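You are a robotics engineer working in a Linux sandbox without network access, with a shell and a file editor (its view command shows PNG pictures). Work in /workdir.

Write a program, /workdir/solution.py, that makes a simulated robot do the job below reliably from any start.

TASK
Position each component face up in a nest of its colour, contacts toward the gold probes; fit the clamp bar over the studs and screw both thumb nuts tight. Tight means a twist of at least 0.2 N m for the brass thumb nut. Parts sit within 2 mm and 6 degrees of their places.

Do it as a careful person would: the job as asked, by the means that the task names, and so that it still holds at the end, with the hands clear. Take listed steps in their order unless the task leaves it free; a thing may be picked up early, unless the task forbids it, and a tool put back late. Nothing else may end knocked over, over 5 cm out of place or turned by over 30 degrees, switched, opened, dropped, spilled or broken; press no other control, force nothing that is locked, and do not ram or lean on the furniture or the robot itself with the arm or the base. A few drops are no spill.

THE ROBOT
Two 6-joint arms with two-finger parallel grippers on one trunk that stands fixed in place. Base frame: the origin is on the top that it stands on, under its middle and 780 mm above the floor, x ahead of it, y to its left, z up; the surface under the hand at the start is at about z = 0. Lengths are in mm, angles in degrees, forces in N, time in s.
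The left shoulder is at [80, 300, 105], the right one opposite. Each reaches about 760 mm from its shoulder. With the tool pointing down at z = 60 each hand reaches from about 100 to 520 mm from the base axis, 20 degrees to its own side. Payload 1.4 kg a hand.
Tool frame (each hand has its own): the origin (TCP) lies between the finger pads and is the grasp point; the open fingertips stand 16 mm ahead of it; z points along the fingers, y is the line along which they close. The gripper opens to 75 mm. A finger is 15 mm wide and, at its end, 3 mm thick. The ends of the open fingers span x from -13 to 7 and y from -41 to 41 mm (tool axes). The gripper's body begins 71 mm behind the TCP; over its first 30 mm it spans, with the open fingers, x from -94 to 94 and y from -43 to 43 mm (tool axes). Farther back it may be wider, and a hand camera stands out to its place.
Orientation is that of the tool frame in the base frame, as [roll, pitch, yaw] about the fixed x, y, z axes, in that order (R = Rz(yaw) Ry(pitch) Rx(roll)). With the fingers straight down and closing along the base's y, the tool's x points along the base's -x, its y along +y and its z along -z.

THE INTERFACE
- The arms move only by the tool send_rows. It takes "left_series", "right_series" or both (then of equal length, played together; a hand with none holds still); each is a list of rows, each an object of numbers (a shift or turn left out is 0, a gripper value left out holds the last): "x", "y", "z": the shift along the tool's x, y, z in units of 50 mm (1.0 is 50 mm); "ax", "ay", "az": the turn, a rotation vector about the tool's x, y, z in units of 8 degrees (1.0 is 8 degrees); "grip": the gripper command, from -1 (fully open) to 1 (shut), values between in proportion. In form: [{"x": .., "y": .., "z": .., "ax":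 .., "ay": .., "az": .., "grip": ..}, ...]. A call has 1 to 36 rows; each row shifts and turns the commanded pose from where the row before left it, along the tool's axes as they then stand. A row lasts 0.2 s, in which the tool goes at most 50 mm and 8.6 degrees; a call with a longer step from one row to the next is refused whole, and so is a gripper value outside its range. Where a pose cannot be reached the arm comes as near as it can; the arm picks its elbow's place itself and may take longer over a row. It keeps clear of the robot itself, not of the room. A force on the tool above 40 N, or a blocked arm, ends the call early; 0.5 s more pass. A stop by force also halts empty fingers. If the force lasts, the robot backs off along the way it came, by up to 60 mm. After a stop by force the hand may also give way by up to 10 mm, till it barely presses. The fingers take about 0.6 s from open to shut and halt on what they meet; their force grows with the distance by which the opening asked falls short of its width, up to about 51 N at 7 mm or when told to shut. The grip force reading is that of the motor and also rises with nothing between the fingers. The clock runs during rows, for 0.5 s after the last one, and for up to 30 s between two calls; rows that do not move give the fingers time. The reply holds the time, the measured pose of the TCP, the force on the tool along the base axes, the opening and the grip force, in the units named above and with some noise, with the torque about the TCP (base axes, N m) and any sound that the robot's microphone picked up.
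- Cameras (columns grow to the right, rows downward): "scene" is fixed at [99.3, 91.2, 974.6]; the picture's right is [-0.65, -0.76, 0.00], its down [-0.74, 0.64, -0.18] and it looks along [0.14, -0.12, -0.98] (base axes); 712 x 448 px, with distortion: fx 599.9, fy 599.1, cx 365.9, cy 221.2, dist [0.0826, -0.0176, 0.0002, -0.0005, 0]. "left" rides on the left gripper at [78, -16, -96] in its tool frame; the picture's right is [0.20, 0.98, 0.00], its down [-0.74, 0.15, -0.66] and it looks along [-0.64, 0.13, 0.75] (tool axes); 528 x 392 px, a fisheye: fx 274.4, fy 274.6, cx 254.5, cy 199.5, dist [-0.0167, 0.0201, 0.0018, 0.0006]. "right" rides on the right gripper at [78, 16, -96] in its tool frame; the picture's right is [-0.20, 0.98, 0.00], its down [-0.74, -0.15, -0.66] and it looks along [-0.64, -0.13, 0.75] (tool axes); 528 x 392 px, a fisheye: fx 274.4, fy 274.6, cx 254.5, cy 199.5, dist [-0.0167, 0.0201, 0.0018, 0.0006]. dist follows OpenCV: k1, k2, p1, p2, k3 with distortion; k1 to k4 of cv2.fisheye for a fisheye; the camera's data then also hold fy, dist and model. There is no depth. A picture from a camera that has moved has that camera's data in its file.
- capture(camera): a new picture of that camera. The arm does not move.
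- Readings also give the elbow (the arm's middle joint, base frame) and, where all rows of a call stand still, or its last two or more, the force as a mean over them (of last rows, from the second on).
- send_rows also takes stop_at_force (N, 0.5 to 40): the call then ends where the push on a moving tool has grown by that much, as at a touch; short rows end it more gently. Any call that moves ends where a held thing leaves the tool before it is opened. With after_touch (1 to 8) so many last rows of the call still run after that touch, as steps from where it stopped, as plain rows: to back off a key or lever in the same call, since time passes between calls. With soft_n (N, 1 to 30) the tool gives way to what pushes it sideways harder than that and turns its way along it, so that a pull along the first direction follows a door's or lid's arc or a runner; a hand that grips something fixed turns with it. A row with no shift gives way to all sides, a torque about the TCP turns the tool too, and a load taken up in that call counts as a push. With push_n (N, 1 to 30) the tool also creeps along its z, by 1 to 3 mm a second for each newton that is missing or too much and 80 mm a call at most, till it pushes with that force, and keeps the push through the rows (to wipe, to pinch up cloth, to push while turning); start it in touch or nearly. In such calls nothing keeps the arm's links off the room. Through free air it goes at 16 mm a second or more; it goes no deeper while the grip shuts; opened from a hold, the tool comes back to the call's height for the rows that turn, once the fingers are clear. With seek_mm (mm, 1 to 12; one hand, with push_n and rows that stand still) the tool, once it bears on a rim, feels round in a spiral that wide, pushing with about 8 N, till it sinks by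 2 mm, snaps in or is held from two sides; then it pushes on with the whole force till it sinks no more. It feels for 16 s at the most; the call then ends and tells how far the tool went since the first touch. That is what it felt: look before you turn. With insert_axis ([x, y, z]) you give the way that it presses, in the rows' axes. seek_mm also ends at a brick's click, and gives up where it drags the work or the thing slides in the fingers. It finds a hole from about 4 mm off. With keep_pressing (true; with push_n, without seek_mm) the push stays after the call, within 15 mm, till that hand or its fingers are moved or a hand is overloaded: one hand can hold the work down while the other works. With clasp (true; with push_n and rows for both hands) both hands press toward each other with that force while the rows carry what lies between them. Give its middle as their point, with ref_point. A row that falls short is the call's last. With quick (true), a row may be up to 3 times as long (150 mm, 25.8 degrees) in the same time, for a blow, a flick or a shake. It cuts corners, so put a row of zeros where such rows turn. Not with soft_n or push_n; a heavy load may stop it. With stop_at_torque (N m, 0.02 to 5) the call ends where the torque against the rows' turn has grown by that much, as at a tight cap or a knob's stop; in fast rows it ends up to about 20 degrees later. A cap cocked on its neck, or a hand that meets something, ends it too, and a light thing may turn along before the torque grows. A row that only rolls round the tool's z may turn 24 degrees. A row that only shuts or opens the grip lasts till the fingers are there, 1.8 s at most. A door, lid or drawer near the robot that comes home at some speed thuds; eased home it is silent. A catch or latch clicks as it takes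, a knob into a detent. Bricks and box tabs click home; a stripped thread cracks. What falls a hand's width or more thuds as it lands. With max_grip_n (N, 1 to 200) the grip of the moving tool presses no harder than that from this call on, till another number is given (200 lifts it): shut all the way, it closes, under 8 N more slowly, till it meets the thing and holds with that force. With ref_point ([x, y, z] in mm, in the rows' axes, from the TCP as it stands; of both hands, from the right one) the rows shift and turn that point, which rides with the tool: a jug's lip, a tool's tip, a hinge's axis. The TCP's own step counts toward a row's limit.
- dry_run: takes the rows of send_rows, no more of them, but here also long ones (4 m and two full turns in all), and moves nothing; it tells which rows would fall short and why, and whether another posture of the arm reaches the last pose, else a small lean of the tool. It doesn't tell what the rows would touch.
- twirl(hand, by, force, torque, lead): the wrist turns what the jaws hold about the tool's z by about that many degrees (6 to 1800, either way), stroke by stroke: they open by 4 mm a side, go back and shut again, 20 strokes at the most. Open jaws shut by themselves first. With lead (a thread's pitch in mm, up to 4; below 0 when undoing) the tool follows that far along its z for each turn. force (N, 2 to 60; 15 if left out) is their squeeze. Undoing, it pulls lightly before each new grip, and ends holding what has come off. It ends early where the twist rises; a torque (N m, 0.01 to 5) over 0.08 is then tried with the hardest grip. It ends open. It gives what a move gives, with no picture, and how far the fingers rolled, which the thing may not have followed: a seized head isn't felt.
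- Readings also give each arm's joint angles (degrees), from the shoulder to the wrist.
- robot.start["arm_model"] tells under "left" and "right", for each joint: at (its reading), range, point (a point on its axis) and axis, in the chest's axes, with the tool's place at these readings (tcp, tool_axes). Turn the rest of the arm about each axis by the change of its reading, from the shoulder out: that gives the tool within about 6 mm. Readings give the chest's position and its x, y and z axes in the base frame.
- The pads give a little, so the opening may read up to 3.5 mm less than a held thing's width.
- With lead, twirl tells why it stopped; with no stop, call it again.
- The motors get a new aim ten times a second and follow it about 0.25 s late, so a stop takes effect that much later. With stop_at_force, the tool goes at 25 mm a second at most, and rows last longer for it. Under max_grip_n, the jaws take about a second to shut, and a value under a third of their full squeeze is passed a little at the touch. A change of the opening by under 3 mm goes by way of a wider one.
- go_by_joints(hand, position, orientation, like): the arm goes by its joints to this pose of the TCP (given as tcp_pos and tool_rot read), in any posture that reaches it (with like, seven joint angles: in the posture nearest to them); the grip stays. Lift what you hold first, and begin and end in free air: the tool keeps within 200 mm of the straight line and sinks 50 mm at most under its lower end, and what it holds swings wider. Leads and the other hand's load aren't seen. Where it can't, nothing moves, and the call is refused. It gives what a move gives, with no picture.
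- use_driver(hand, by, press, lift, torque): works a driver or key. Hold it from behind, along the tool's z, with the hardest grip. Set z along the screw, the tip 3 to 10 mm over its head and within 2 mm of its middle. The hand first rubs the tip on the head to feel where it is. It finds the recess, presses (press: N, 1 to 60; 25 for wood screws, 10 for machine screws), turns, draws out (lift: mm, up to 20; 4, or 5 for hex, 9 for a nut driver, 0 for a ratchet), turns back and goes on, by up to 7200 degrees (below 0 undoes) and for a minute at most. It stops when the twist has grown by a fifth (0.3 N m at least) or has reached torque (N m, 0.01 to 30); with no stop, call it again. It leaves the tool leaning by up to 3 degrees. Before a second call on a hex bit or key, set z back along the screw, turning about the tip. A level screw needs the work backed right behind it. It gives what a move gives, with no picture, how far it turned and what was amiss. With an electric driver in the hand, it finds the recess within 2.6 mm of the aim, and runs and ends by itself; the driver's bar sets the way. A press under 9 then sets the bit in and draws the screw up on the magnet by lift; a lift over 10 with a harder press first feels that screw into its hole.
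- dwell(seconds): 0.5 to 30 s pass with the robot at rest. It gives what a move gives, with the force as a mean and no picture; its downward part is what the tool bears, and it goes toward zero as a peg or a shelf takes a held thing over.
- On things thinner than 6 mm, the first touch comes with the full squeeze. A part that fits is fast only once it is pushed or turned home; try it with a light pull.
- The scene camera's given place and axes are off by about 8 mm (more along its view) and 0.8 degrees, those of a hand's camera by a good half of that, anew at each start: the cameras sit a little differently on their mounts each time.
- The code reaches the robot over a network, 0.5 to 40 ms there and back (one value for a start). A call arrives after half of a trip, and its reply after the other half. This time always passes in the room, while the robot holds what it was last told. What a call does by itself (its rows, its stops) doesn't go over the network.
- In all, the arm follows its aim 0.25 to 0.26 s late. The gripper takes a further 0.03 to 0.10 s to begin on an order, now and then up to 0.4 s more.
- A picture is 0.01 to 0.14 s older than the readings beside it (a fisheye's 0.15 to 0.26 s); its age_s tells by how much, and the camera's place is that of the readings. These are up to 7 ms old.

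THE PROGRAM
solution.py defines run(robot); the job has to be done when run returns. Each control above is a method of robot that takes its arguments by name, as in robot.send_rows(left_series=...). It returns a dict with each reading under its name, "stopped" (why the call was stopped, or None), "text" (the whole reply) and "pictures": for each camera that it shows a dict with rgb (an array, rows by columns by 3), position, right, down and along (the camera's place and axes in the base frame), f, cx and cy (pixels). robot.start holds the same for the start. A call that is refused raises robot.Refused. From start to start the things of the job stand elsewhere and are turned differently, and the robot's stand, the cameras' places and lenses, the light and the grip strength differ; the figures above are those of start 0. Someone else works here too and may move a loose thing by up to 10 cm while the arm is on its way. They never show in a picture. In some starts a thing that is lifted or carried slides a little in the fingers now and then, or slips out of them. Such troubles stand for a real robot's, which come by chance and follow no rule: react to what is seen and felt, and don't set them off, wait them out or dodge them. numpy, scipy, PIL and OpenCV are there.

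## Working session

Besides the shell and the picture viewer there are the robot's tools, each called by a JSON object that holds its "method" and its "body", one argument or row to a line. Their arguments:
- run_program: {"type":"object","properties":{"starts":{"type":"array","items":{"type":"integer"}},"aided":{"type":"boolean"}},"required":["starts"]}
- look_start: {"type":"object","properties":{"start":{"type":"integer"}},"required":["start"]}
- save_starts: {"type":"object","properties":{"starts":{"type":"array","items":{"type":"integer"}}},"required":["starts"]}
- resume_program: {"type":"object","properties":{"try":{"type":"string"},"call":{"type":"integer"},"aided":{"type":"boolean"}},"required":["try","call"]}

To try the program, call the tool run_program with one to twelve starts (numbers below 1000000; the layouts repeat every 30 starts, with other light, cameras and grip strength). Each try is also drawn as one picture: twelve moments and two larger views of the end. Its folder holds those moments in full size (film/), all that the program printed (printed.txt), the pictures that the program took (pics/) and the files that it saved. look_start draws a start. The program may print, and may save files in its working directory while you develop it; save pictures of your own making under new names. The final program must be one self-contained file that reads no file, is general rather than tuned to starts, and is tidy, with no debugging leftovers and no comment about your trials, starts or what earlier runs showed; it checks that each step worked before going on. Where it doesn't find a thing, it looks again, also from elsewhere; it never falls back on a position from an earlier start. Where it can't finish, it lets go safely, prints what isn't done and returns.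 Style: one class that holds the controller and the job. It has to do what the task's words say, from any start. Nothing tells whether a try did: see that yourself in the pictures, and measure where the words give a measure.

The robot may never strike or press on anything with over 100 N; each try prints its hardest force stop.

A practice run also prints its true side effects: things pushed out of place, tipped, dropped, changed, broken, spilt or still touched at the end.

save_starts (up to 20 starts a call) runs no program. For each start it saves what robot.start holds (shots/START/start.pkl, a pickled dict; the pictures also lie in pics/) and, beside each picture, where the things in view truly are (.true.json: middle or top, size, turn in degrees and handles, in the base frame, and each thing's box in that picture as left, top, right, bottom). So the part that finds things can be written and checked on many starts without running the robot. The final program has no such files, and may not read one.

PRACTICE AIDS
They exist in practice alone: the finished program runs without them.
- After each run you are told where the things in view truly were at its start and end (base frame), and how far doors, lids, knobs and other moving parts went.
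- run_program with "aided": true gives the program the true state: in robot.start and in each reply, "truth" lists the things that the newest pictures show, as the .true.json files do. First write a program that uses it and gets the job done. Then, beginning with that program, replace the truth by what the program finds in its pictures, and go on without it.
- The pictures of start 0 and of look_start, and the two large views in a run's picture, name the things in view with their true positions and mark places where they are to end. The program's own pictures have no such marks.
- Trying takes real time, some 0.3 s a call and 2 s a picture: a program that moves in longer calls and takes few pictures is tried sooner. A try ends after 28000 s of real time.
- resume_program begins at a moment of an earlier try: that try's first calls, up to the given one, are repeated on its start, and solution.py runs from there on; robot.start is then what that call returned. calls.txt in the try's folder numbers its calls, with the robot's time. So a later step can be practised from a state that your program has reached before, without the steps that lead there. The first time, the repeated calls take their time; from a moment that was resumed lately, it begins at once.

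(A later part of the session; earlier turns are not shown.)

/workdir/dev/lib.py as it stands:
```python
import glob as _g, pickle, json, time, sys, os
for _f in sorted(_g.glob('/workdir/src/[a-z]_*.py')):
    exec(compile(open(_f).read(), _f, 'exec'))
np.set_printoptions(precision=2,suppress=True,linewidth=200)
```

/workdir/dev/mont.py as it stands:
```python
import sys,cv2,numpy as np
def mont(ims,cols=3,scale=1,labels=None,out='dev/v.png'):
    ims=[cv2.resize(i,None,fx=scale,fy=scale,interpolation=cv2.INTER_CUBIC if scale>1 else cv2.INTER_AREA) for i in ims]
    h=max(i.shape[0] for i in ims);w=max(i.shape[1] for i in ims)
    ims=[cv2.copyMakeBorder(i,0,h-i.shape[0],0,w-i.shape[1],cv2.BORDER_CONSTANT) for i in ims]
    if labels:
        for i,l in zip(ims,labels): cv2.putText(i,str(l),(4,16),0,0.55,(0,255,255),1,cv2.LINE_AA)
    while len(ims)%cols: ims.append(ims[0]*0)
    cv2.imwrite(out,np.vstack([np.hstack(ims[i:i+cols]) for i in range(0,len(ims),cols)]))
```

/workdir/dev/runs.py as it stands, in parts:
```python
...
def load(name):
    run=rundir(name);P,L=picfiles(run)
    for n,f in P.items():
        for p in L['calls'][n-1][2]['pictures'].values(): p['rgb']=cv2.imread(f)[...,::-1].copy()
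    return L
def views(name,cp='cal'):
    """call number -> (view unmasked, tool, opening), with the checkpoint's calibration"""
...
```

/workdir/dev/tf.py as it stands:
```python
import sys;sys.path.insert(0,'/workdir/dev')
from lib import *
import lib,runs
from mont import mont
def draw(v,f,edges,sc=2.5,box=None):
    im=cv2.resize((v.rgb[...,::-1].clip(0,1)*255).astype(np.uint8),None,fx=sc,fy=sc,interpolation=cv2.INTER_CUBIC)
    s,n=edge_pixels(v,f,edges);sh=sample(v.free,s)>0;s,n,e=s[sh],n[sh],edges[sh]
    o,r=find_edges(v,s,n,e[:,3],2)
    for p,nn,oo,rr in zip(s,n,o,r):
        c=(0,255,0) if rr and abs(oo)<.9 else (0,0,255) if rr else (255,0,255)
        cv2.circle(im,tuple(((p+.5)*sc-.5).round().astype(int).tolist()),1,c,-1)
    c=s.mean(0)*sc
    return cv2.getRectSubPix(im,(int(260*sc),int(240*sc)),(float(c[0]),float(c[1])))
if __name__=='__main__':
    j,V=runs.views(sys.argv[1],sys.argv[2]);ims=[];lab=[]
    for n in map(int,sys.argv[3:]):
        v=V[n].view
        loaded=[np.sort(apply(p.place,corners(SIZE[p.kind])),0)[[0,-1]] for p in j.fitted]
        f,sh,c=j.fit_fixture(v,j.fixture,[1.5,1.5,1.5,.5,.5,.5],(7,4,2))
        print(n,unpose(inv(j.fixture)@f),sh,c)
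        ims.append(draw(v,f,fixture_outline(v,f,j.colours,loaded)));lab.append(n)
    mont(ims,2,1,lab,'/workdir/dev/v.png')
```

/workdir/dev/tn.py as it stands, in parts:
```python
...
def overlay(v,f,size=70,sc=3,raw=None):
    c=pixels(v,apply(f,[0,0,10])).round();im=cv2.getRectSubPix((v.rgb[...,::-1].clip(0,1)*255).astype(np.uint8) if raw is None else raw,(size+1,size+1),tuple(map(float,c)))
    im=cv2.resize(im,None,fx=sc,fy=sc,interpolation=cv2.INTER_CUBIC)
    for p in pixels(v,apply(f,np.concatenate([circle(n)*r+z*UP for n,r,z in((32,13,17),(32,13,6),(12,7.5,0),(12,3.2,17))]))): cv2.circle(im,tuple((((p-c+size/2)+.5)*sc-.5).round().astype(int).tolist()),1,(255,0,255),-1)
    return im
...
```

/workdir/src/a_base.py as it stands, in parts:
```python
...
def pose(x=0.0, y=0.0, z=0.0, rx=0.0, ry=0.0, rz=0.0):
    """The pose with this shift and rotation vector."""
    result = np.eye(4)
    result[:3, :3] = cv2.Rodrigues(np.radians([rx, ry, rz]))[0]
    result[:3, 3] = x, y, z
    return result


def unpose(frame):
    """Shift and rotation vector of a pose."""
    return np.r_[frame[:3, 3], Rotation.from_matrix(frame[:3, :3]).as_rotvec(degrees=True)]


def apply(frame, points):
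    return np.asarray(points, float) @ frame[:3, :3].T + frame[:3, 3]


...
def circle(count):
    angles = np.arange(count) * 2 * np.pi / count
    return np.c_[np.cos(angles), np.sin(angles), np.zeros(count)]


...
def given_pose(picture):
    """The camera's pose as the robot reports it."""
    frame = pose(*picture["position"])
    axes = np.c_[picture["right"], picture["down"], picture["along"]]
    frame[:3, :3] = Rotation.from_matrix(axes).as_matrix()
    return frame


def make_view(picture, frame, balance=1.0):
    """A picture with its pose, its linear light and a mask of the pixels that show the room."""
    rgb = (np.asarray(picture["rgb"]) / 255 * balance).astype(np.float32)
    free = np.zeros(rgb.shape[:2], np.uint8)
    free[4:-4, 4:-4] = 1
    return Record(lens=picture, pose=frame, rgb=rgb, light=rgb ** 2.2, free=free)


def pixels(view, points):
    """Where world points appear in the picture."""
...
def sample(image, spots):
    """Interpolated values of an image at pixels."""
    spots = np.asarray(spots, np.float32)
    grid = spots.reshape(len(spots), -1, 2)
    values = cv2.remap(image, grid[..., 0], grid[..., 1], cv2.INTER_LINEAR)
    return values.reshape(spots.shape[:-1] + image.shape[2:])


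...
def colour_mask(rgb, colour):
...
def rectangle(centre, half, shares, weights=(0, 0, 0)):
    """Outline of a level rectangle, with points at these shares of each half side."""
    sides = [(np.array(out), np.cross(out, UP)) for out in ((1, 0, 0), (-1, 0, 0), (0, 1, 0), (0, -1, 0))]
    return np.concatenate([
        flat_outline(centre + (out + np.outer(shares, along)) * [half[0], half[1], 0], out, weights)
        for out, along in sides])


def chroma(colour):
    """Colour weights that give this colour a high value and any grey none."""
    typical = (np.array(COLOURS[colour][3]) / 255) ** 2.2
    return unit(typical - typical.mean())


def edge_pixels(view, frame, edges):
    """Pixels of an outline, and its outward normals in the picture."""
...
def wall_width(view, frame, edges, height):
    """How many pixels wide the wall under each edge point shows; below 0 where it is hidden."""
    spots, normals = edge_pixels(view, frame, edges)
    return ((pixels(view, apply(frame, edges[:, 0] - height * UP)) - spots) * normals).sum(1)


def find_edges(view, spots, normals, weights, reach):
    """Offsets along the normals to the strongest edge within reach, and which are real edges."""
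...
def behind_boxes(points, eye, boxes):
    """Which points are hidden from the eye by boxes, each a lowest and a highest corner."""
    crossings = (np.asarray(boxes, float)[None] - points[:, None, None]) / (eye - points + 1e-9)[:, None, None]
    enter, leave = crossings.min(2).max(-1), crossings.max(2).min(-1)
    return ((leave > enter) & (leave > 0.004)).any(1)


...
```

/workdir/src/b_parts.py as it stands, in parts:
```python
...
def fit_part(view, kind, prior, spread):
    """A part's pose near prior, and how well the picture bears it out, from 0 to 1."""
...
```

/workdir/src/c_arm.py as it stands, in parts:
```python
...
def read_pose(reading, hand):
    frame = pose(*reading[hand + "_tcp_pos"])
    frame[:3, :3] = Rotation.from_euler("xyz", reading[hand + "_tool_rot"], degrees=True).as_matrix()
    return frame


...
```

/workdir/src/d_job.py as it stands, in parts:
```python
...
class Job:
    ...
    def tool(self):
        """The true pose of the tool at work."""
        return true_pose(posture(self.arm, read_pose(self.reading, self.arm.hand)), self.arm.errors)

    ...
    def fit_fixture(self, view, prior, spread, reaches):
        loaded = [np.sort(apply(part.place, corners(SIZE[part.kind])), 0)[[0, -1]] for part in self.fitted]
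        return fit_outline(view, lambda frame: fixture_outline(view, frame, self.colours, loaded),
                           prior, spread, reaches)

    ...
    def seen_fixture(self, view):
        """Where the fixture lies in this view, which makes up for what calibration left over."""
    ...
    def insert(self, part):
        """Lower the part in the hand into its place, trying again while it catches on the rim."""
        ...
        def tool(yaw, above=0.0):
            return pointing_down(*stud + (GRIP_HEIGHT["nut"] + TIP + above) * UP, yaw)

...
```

View /workdir/dev/v.png

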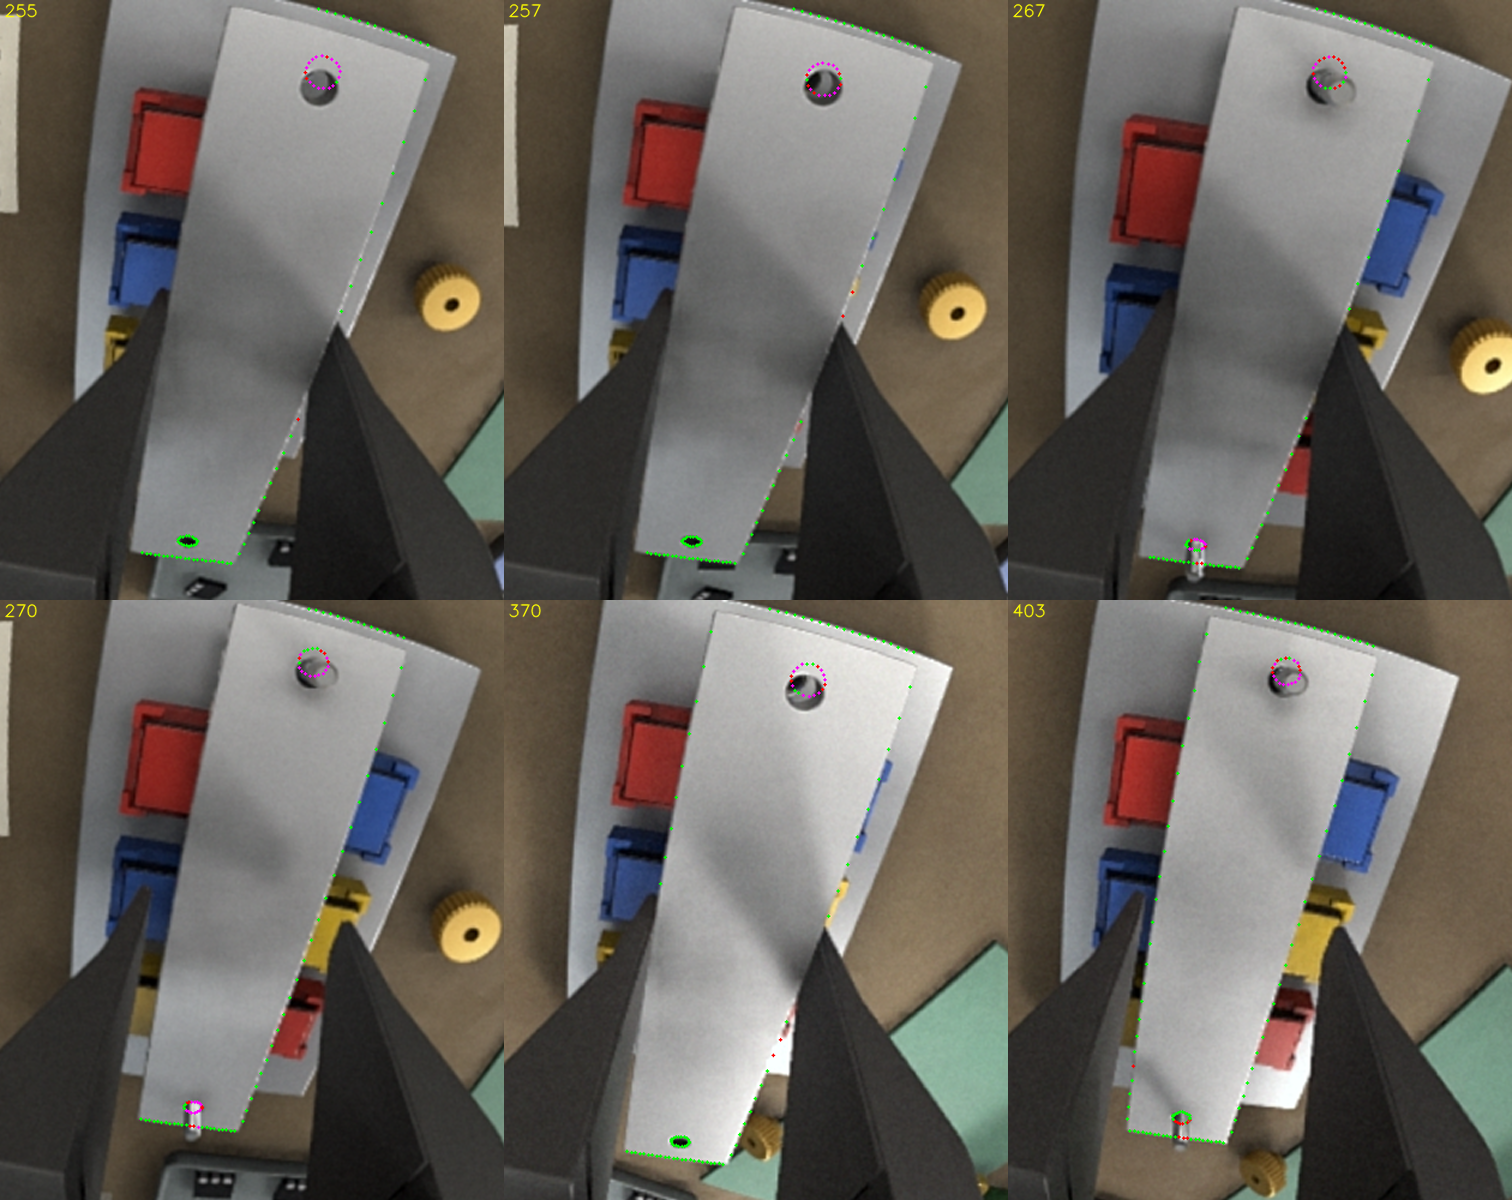

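```bash
cd /workdir && dev/lg 018_start4 445 478 "settle\|dry" | cut -c1-100; cat > dev/t2.py <<'E'
import sys;sys.path.insert(0,'/workdir/dev')
from tf import *
from tn import overlay
ims=[];lab=[]
for r,cp,ns,sx in (('018_start4','s431',(461,463,465),1),('018_start3','s409',(312,340,409),-1)):
    j,V=runs.views(r,cp)
    for n in ns:
        e=V[n];v=e.view;fx=j.seen_fixture(v)
        pl=min((fx@pose(s*76,0,42.6+6.5*(n!=409)) for s in(1,-1)),key=lambda p:norm(p[:2,3]-e.tool[:2,3]))
        f,q=fit_part(v,'nut',pl,[1,1,4,3,3,3]);print(n,unpose(inv(pl)@f),q)
        m=cv2.cvtColor(colour_mask(v.rgb,'brass')*255,cv2.COLOR_GRAY2BGR)
        ims+=[overlay(v,pl,90,3),overlay(v,f,90,3,m)];lab+=[n,'%.2f'%q]
mont(ims,4,1,lab,'/workdir/dev/v.png')
E
python3 dev/t2.py
```

```text
[445 578]   pick 0.0 [317.66 257.83   2.53   0.03   1.22 -99.72] 0.96 [ -0.67  -1.5  -10.83  -0.72  
[447 581]   width 24.8 57.9
[450 588]    in hand [-0.05 -0.01  0.38 -0.36  0.54  0.08] [-0.05 -0.01  0.38 -0.36  0.54  0.08] 0.9
[450 588]    fixture [-0.44 -2.87 -1.47  0.2  -0.12 -0.1 ] 0.98 92
[452 589]    in hand [ 0.32  0.03 -0.4  -0.37  0.27  0.06] [ 0.32  0.03 -0.4  -0.37  0.27  0.06] 0.9
[452 589]    fixture [-0.94 -2.42 -1.69  0.17  0.03 -0.15] 1.0 93
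[453 590]     at [-0.61  1.51 17.73  0.11 -0.11 -0.26] [2.1, -0.7, -0.7]
[454 590]    in hand [ 0.32 -0.05 -0.3  -0.3  -0.28  0.08] [ 0.32 -0.05 -0.3  -0.3  -0.28  0.08] 0.9
[454 590]    fixture [-0.69 -2.21 -1.73  0.19  0.07 -0.18] 0.97 95
[455 591]     at [ 0.03  0.53 18.51 -0.3  -0.23  0.15] [-3.3, 2.7, -1.8]
[456 592]     at [-0.07 -0.35 15.93  0.1  -0.23  0.15] [-0.9, 0.7, -1.6]
[457 594]     at [ 0.75 -0.86  6.22 -0.   -0.25 -0.25] [-0.5, 1.3, -0.2]
[457 594]     at [ 0.75 -0.86  6.22 -0.   -0.25 -0.25] [-0.5, 1.3, -0.2]
[458 594]    in hand [ 0.34  0.06 -0.4  -0.22  0.01  0.04] [ 0.34  0.06 -0.4  -0.22  0.01  0.04] 0.9
[458 594]    fixture [-0.93 -1.25 -1.58  0.1  -0.07 -0.04] 0.97 95
[458 594]     at [ 0.35 -0.25  5.87 -0.24 -0.4  -0.37] [-0.5, 1.3, -0.2]
[461 596]    fixture [-1.37 -0.92 -0.49  0.14 -0.01 -0.01] 1.0 95
[461 596]   check thumb nut [ 2.42 -0.08 -1.18 -0.36 -1.34 -1.93] 0.89
[463 601]    fixture [ 0.18 -1.43 -0.92 -0.   -0.01 -0.14] 0.91 172
[463 601]   check thumb nut [ 0.33  0.41  2.52  1.07 -0.85 -0.21] 0.8
[465 604]    fixture [-1.54  0.76 -1.14 -0.15  0.06  0.24] 0.95 111
[465 604]   check thumb nut [-0.19 -0.13  1.29  0.01 -0.6  -1.3 ] 0.82
[465 604] TROUBLE tightening a thumb nut the thumb nut does not sit in its place
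[469 611] scene [ 353.51 -108.27    0.      0.      0.    -87.9 ]
[469 611] FIT thumb nut
[471 616]   lookout [349.25 -30.58  46.8 ] left
[471 616]    cand [329.58 -92.56  40.19  -7.82 -80.25  -9.23] 0.79
[471 616]    cand [349.11 -31.37  49.25  -0.12  -0.53  61.19] 0.87
[473 616]   plan [('r', 90, 0, 0, 0, 13, 0.09, 18, 22), ('l', 0, 0, 0, 0, 7, 0.1, 7, 22), ('l', 150,
[473 616]   chosen ('r', 90, 0, 0, 0, 13, 0.09, 18, 22)
[478 636]   pick 25.5 [349.56 -29.96  48.54  -1.56  -1.65 150.9 ] 0.84 [  0.78   1.92 -20.39  -1.38 
[478 636] TROUBLE tightening a thumb nut it is no longer where it was seen
461 [-2.52  1.27 -3.38  0.5   1.71  0.3 ] 0.8906927461584038
463 [-0.93 -0.39  1.15 -1.13  2.27  1.52] 0.7987682535157299
465 [ 0.12 -0.74  0.1  -1.27  1.08  0.27] 0.8271568006677588
312 [-1.61 -0.11  1.95 -0.28  1.56 -0.77] 0.9648239662540166
340 [-0.99 -1.08  2.18 -2.2   0.85 -0.43] 0.9556212760730358
409 [-0.85  0.75  1.97 -2.72  1.92  0.61] 0.9542665698721494
```

View /workdir/dev/v.png

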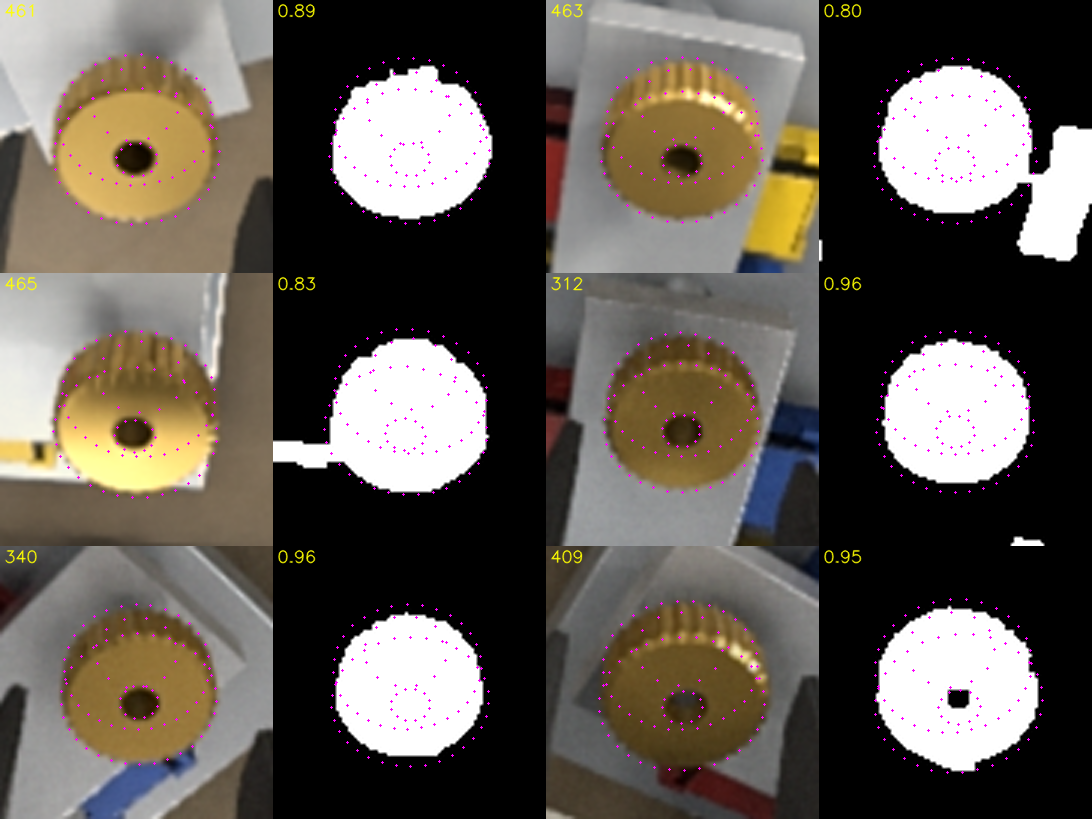

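```bash
cd /workdir && cat > dev/t1.py <<'E'
import sys;sys.path.insert(0,'/workdir/dev')
from lib import *
import glob
def allthings(r):
    L=pickle.load(open(f'/workdir/runs/{r}/log.pkl','rb'));T={}
    for rep in [L['start']]+[c[2] for c in L['calls']]:
        if isinstance(rep,dict):
            for t in rep.get('truth') or []: T.setdefault((t['name'],tuple(np.round(np.array(t['centre'])/40))),t)
    return list(T.values())
for r in ('018_start4','018_start3'):
    print(r)
    for t in allthings(r):
        if t.get('foot_top_z',[0,0])[1]>40 and t['centre'][0]<680 and abs(t['centre'][1])<700 and 'nut' not in t['name'] and 'component' not in t['name'] and 'bar' not in t['name']: print('  ',t['name'],t['centre'],t['size'],t['yaw'],t['foot_top_z'])
print(sorted(glob.glob('/workdir/shots/*')))
E
python3 dev/t1.py | cut -c1-400; cat > dev/t2.py <<'E'
import sys;sys.path.insert(0,'/workdir/dev')
from lib import *
from mont import mont
ims=[];lab=[]
for s in range(20):
    S=pickle.load(open(f'/workdir/shots/{s}/start.pkl','rb'));ims.append(np.array(S['pictures']['scene']['rgb'])[...,::-1][:,200:].copy());lab.append(s)
mont(ims,5,0.7,lab,'/workdir/dev/v.png')
E
python3 dev/t2.py
```

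```text
018_start4
   test fixture [345.0, -103.0, 28.0] [184.0, 104.0, 57.0] 92.0 [0.0, 57.0]
   good bin [360.0, 360.0, 30.0] [100.0, 150.0, 60.0] -88.0 [0.0, 60.0]
   reject bin [360.0, 490.0, 30.0] [100.0, 150.0, 60.0] -90.0 [0.0, 60.0]
   offcut pan [495.0, -165.0, 83.0] [73.0, 123.0, 10.0] -90.0 [78.0, 88.0]
018_start3
   test fixture [220.0, 100.0, 28.0] [184.0, 104.0, 57.0] 0.0 [0.0, 57.0]
   good bin [310.0, 510.0, 30.0] [100.0, 150.0, 60.0] -88.0 [0.0, 60.0]
   reject bin [310.0, 640.0, 30.0] [100.0, 150.0, 60.0] -90.0 [0.0, 60.0]
   good bin [343.0, 518.0, 30.0] [100.0, 150.0, 60.0] -85.0 [0.0, 60.0]
['/workdir/shots/0', '/workdir/shots/1', '/workdir/shots/10', '/workdir/shots/11', '/workdir/shots/12', '/workdir/shots/13', '/workdir/shots/14', '/workdir/shots/15', '/workdir/shots/16', '/workdir/shots/17', '/workdir/shots/18', '/workdir/shots/19', '/workdir/shots/2', '/workdir/shots/3', '/workdir/shots/4', '/workdir/shots/5', '/workdir/shots/6', '/workdir/shots/7', '/workdir/shots/8', '/workdir
```

View /workdir/dev/v.png

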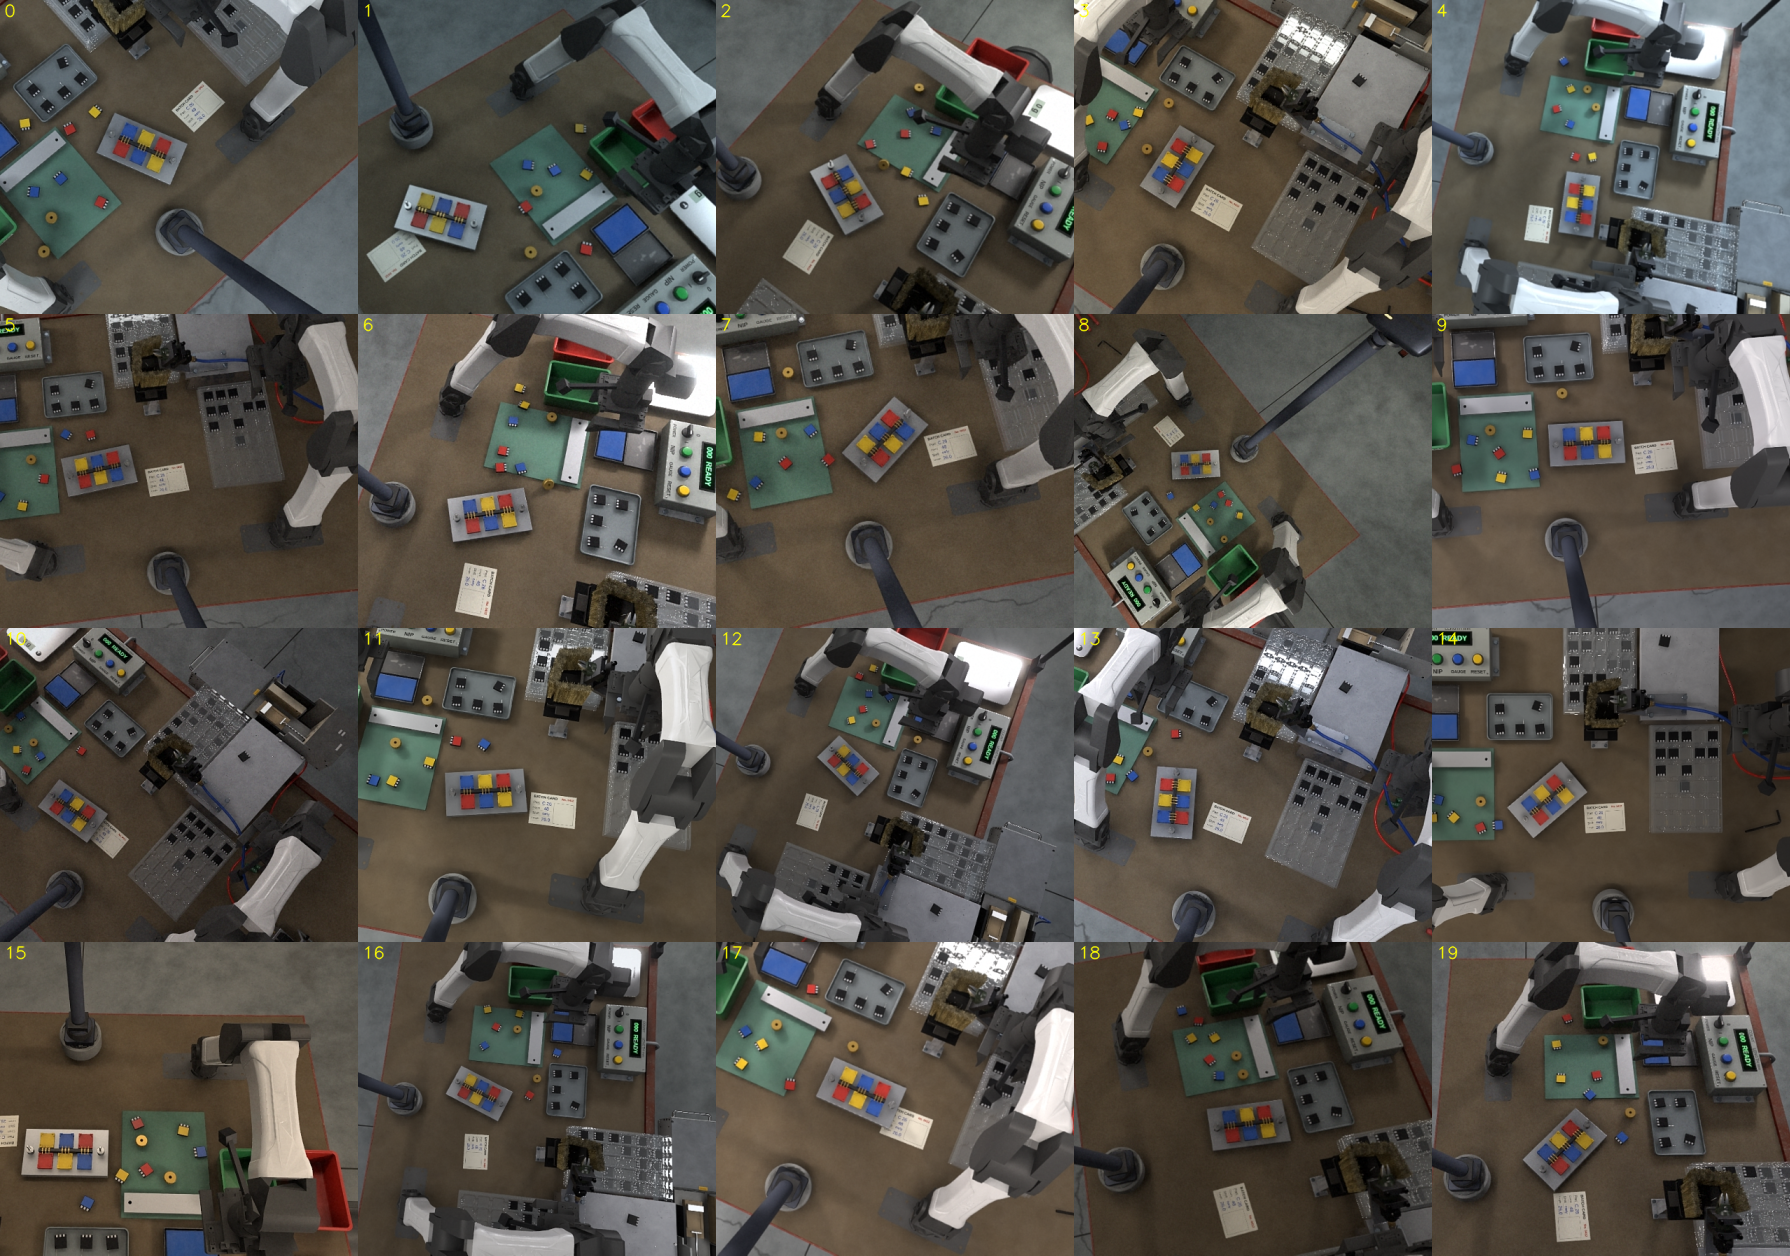

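```bash
cd /workdir && W=200 dev/lg 018_start3 86 100 "fixture"; cat > dev/t1.py <<'E'
import sys;sys.path.insert(0,'/workdir/dev')
from lib import *
import runs
from mont import mont
for r in ('018_start3','018_start4','018_start6'):
    L=pickle.load(open(f'/workdir/runs/{r}/log.pkl','rb'));last=None
    for n,c in enumerate(L['calls'],1):
        for t in (c[2].get('truth') or []) if isinstance(c[2],dict) else []:
            if t['name']=='good bin' and t['centre']!=last: last=t['centre'];print(r,n,last)
j,V=runs.views('018_start4','s431')
T=j.fixture@inv(pose(345,-103,0,rz=-88))
ims=[];lab=[]
def clear(e):
    p=pixels(e.view,apply(T,[[440,-165,90],[440,-165,150],[480,-165,150],[440,-130,120],[440,-200,120]]));return sample(e.view.free,p).sum()
ns=[n for n in V if clear(V[n])>=4];print(ns)
for n in ns[::max(1,len(ns)//6)][:6]:
    v=V[n].view;im=(v.rgb[...,::-1].clip(0,1)**.8*255).astype(np.uint8).copy()
    for z,c in((83,(0,255,0)),(135,(0,0,255)),(175,(255,0,255))):
        P=rectangle(np.array([470,-165,z]),(36,36),np.linspace(-1,1,12))[:,0]
        for p in pixels(v,apply(T,P)): cv2.circle(im,tuple(p.round().astype(int).tolist()),1,c,-1)
    ims.append(im);lab.append(n)
mont(ims,3,1,lab,'/workdir/dev/v.png')
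E
python3 dev/t1.py
```

```text
[86 96]   lookout [206.53 474.72   2.14] left
[86 96]    cand [200.04 473.48   1.74  -2.33   1.57 -19.25] 0.97
[87 96]   plan [('l', 0, 0, 0, 0, 33, 0.21, 20, 13), ('l', 180, 0, 0, 0, 14, 0.07, None, 10), ('l', 180, 15, 0, 0, 27, 0.04, None, 9), ('l', 180, 23, 0, 0, 33, 0.03, None, 8)]
[88 96]   chosen ('l', 0, 0, 0, 0, 33, 0.21, 20, 13)
[90 100]   pick 20.0 [201.79 474.5   -0.82   0.24  -0.9  -19.29] 0.97 [ -1.08   1.6  -73.59   0.39   0.66  -0.64]
[92 102]   pick 6.0 [201.75 474.07  -2.21   0.17  -0.6  -19.14] 0.97 [  1.86  -0.56 -28.77   0.09   1.29   0.52]
[94 103]   pick 0.0 [201.88 473.45  -0.55  -0.18  -0.59 -18.61] 0.97 [-1.55  2.25 -0.7  -0.82  0.3   0.52]
[95 104]    settle [-1.43  2.08 -0.72 -0.65 -0.32  0.52]
[96 105]    settle [-1.35  1.96 -0.72 -0.65 -0.32  0.32]
[97 106]   width 23.2 23.4
[100 113]    in hand [-1.02  0.18  1.01  0.08  0.31 -0.57] [-0.4   0.42  0.07  0.   -0.   -0.25] 0.938 23.2
018_start3 6 [310.0, 510.0, 30.0]
018_start3 93 [343.0, 518.0, 30.0]
018_start3 97 [342.0, 516.0, 30.0]
018_start4 1 [360.0, 360.0, 30.0]
018_start6 6 [360.0, 410.0, 30.0]
018_start6 187 [361.0, 410.0, 30.0]
018_start6 189 [363.0, 407.0, 30.0]
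018_start6 219 [364.0, 407.0, 30.0]
018_start6 221 [365.0, 407.0, 30.0]
018_start6 222 [386.0, 402.0, 30.0]
018_start6 223 [389.0, 405.0, 30.0]
[13, 15, 17, 53, 59, 61, 63, 77, 88, 96, 98, 100, 121, 134, 144, 173, 182, 185, 188, 202, 208, 210, 219, 239, 270, 322, 339, 345, 360, 374, 395, 465, 471]
```

View /workdir/dev/v.png

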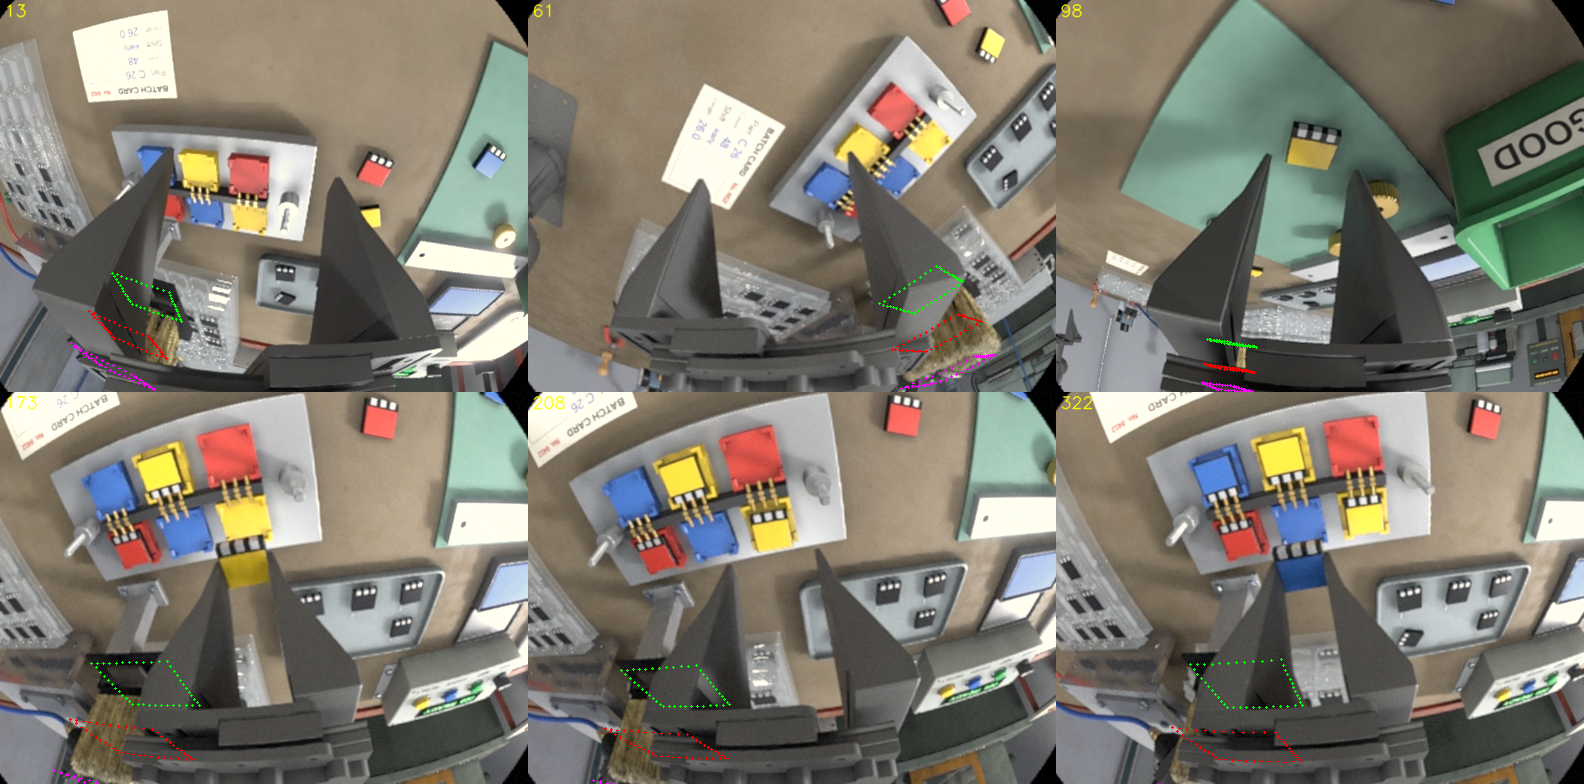

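```bash
cd /workdir && cat > dev/t2.py <<'E'
import sys;sys.path.insert(0,'/workdir/dev')
from lib import *
from mont import mont
ims=[];lab=[]
for s,h in((15,'left'),(6,'left'),(19,'left'),(2,'left'),(9,'right'),(4,'left')):
    S=pickle.load(open(f'/workdir/shots/{s}/start.pkl','rb'));p=S['pictures']['scene'];v=make_view(p,given_pose(p));t=read_pose(S,h)
    sc=2.5;c=pixels(v,apply(t,[0,0,-71])).round()
    im=cv2.resize(cv2.getRectSubPix((v.rgb[...,::-1].clip(0,1)**.6*255).astype(np.uint8),(201,201),tuple(map(float,c))),None,fx=sc,fy=sc,interpolation=cv2.INTER_CUBIC)
    for half,col in(((94,43),(0,0,255)),((43,94),(0,255,0))):
        for q in pixels(v,apply(t,rectangle(np.array([0,0,-80]),half,np.linspace(-1,1,12))[:,0])): cv2.circle(im,tuple(((q-c+100.5)*sc).round().astype(int).tolist()),2,col,-1)
    ims.append(im);lab.append(s)
mont(ims,3,1,lab,'/workdir/dev/v.png')
E
python3 dev/t2.py
```

```text
(no output)
```

View /workdir/dev/v.png

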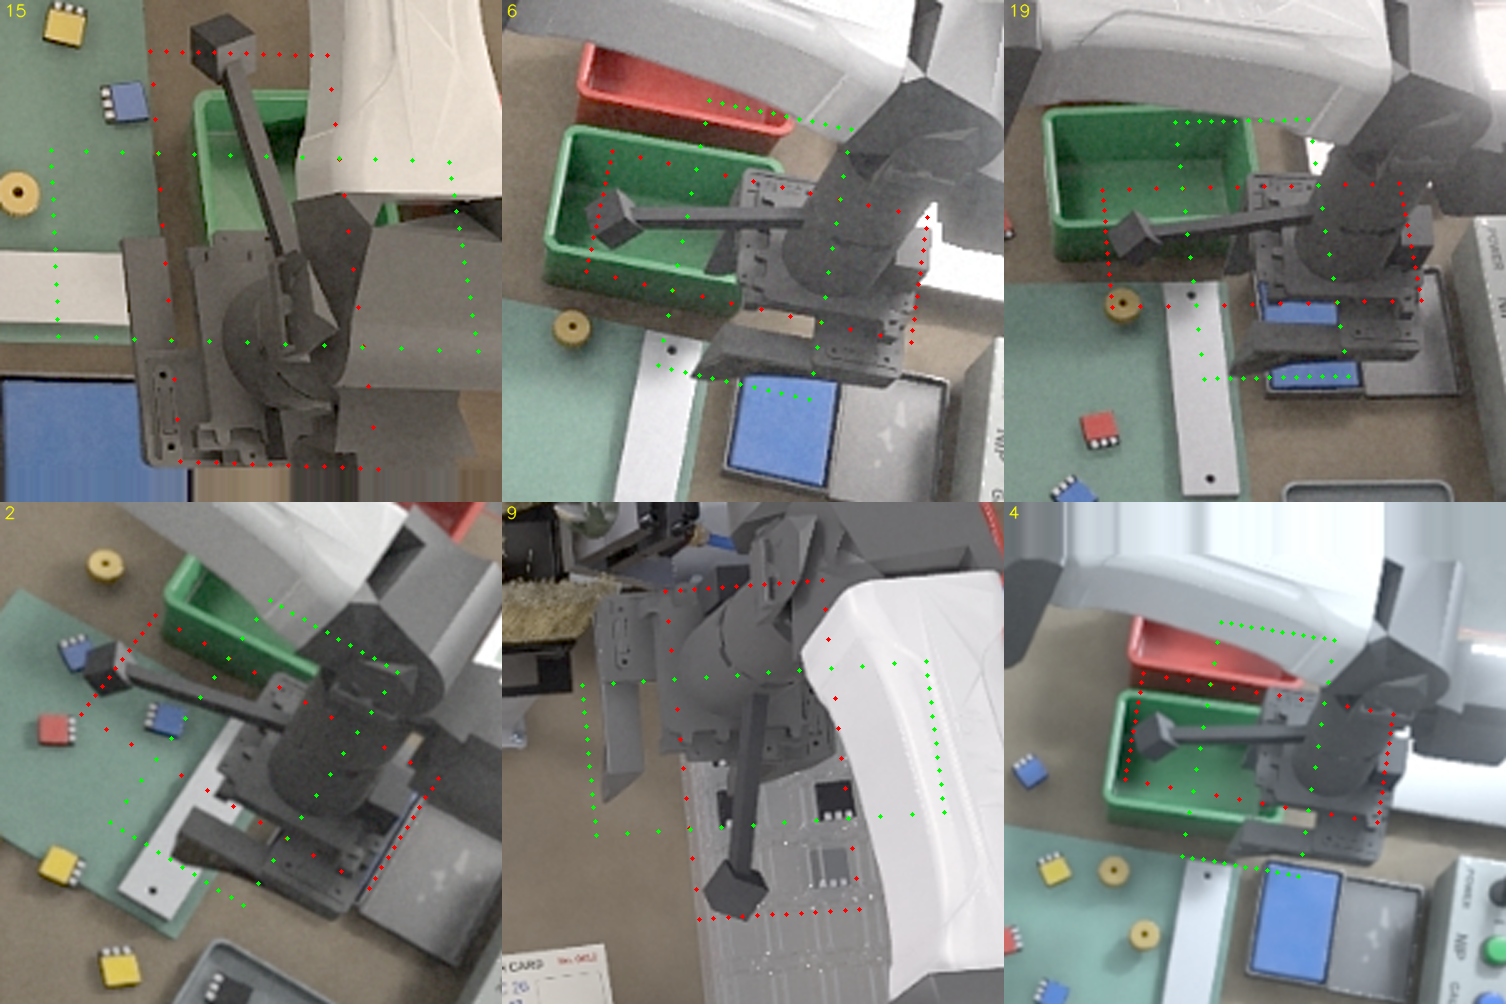

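```bash
cd /workdir && cp -r src dev/src_v2 && cat > dev/t1.py <<'E'
import sys;sys.path.insert(0,'/workdir/dev')
from lib import *
import runs,glob,re
from harness import restore
# offsets of candidate edges against the wall's apparent width
R={k:[] for k in('ptop','pfoot','ntop','nfoot','gtop')}
for r in ('018_start3','018_start4','018_start6'):
    cps=sorted(int(re.findall(r's(\d+).pkl',f)[0]) for f in glob.glob(f'/workdir/runs/{r}/cp_s*.pkl'))
    j,V=runs.views(r,'s%d'%cps[-1]);j.fitted=[]
    for n,e in V.items():
        if n>cps[1] or e.width<70: continue
        v=e.view;f,sh,c=j.fit_fixture(v,j.fixture,[3,3,3,1,1,1],(7,4,2))
        if sh<.9 or c<150: continue
        eye=apply(inv(f),v.pose[:3,3]);boxes=[box(x,y,0,(*NEST,29)) for x,y in NESTS]+[box(0,0,0,(60,4,29))]
        def add(k,ed,top,h,bx=boxes):
            w=wall_width(v,f,top,h);s,nn=edge_pixels(v,f,ed);ok=(sample(v.free,s)>0)&~behind_boxes(ed[:,0]+.3*ed[:,2],eye,bx)
            if ok.sum():
                o,re_=find_edges(v,s[ok],nn[ok],ed[ok,3],3);R[k]+=list(zip(w[ok],o,re_))
        sh=np.linspace(-.95,.95,26);t=rectangle(PLATE[2]*UP,PLATE,sh);add('ptop',t,t,17.5);add('pfoot',rectangle(0*UP,PLATE,sh),t,17.5)
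        low=[box(x,y,0,(*NEST,26)) for x,y in NESTS]+[box(0,0,0,(60,10,29))]
        for (x,y),c in zip(NESTS,j.colours):
            sh=np.linspace(-.36,.36,7);t=rectangle((x,y,26),NEST,sh,chroma(c));add('ntop',t,t,8.5,low);add('nfoot',rectangle((x,y,17.5),NEST,sh,chroma(c)),t,8.5)
for k,a in R.items():
    if not a: continue
    a=np.array(a);print(k)
    for lo,hi in((-99,0),(0,1),(1,2),(2,3),(3,4),(4,6),(6,99)):
        b=a[(a[:,0]>=lo)&(a[:,0]<hi)]
        if len(b): print('  ',lo,hi,len(b),'real %.2f'%b[:,2].mean(),'off',np.percentile(b[b[:,2]>0,1],[10,50,90]) if b[:,2].any() else '')
E
python3 dev/t1.py; W=110 dev/lg 018_start4 116 135 "plan\|fixture"
```

```text
ptop
   -99 0 1854 real 0.99 off [-0.27 -0.01  0.26]
   0 1 87 real 1.00 off [-0.31 -0.07  0.51]
   1 2 189 real 1.00 off [-0.4   0.25  0.96]
   2 3 64 real 1.00 off [-0.67 -0.03  0.88]
   3 4 37 real 1.00 off [-0.73 -0.42  3.11]
   4 6 110 real 1.00 off [-0.28  0.04  0.44]
   6 99 587 real 1.00 off [-0.23  0.04  0.22]
pfoot
   -99 0 1460 real 0.68 off [-2.11  0.55  2.36]
   0 1 91 real 1.00 off [-0.68 -0.38 -0.06]
   1 2 190 real 1.00 off [-2.05 -1.32 -0.3 ]
   2 3 65 real 0.98 off [-3.14 -2.35 -1.28]
   3 4 37 real 0.68 off [-0.84 -0.7   3.12]
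   4 6 111 real 0.99 off [-0.92 -0.78 -0.12]
   6 99 598 real 1.00 off [-2.29 -1.46 -0.9 ]
ntop
   -99 0 2044 real 1.00 off [-0.26 -0.    0.37]
   0 1 211 real 1.00 off [-0.27 -0.07  0.25]
   1 2 163 real 1.00 off [-0.21  0.16  0.89]
   2 3 185 real 1.00 off [-0.3  -0.04  0.83]
   3 4 186 real 1.00 off [-0.25 -0.01  0.58]
   4 6 677 real 0.97 off [-0.23 -0.05  0.2 ]
   6 99 382 real 0.99 off [-0.21 -0.    0.2 ]
nfoot
   -99 0 56 real 0.95 off [-0.14  0.09  0.58]
   0 1 227 real 1.00 off [-1.03 -0.36  0.03]
   1 2 171 real 1.00 off [-1.85 -1.17 -0.28]
   2 3 186 real 0.90 off [-3.11 -2.5  -1.31]
   3 4 187 real 0.45 off [-3.17 -1.14  0.25]
   4 6 654 real 0.64 off [-0.92 -0.08  0.63]
   6 99 269 real 0.77 off [-1.31 -0.32  0.96]
[116 147]   lookout [210.11 -19.44  -0.99] left
[116 147]    cand [363.46  41.44   4.6    1.82   5.04 109.89] 0.95
[116 147]    cand [ 213.08  -15.7     1.15   -2.7     2.37 -150.14] 0.98
[116 147]    cand [ 209.02  -18.54   -0.03   -3.89    2.44 -153.03] 0.0
[116 147]   chosen ('r', 180, 0, 0, 0, 26, 0.0, 20, 37)
[121 158]   pick 20.0 [ 215.91  -13.74    0.85    2.06    0.92 -149.66] 0.99 [  0.11  -0.87 -71.91   0.1    1.
[123 160]   pick 6.0 [ 212.56  -13.67    3.06    3.83   -0.91 -153.16] 0.0 [ -5.16  -1.   -19.3   -1.43   2.32
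[123 160] TROUBLE seating a yellow component it is no longer where it was seen
[127 167] scene [ 352.92 -108.25    0.      0.      0.    -88.08]
[127 167] FIT yellow component
[129 172]   lookout [215.91 -13.74   0.85] right
[129 172]    cand [ 136.16    1.46    3.81    0.42   -2.61 -148.66] 0.99
[129 172]    cand [ 213.98  -13.75    3.81   -5.58   20.57 -154.49] 0.0
[132 172]   chosen ('r', 180, 0, 0, 0, 27, 0.05, 20, 37)
[134 174]   pick 20.0 [ 137.53    2.95    1.72    2.      0.68 -148.49] 0.99 [ -2.55  -1.64 -69.44   0.28   1.
```

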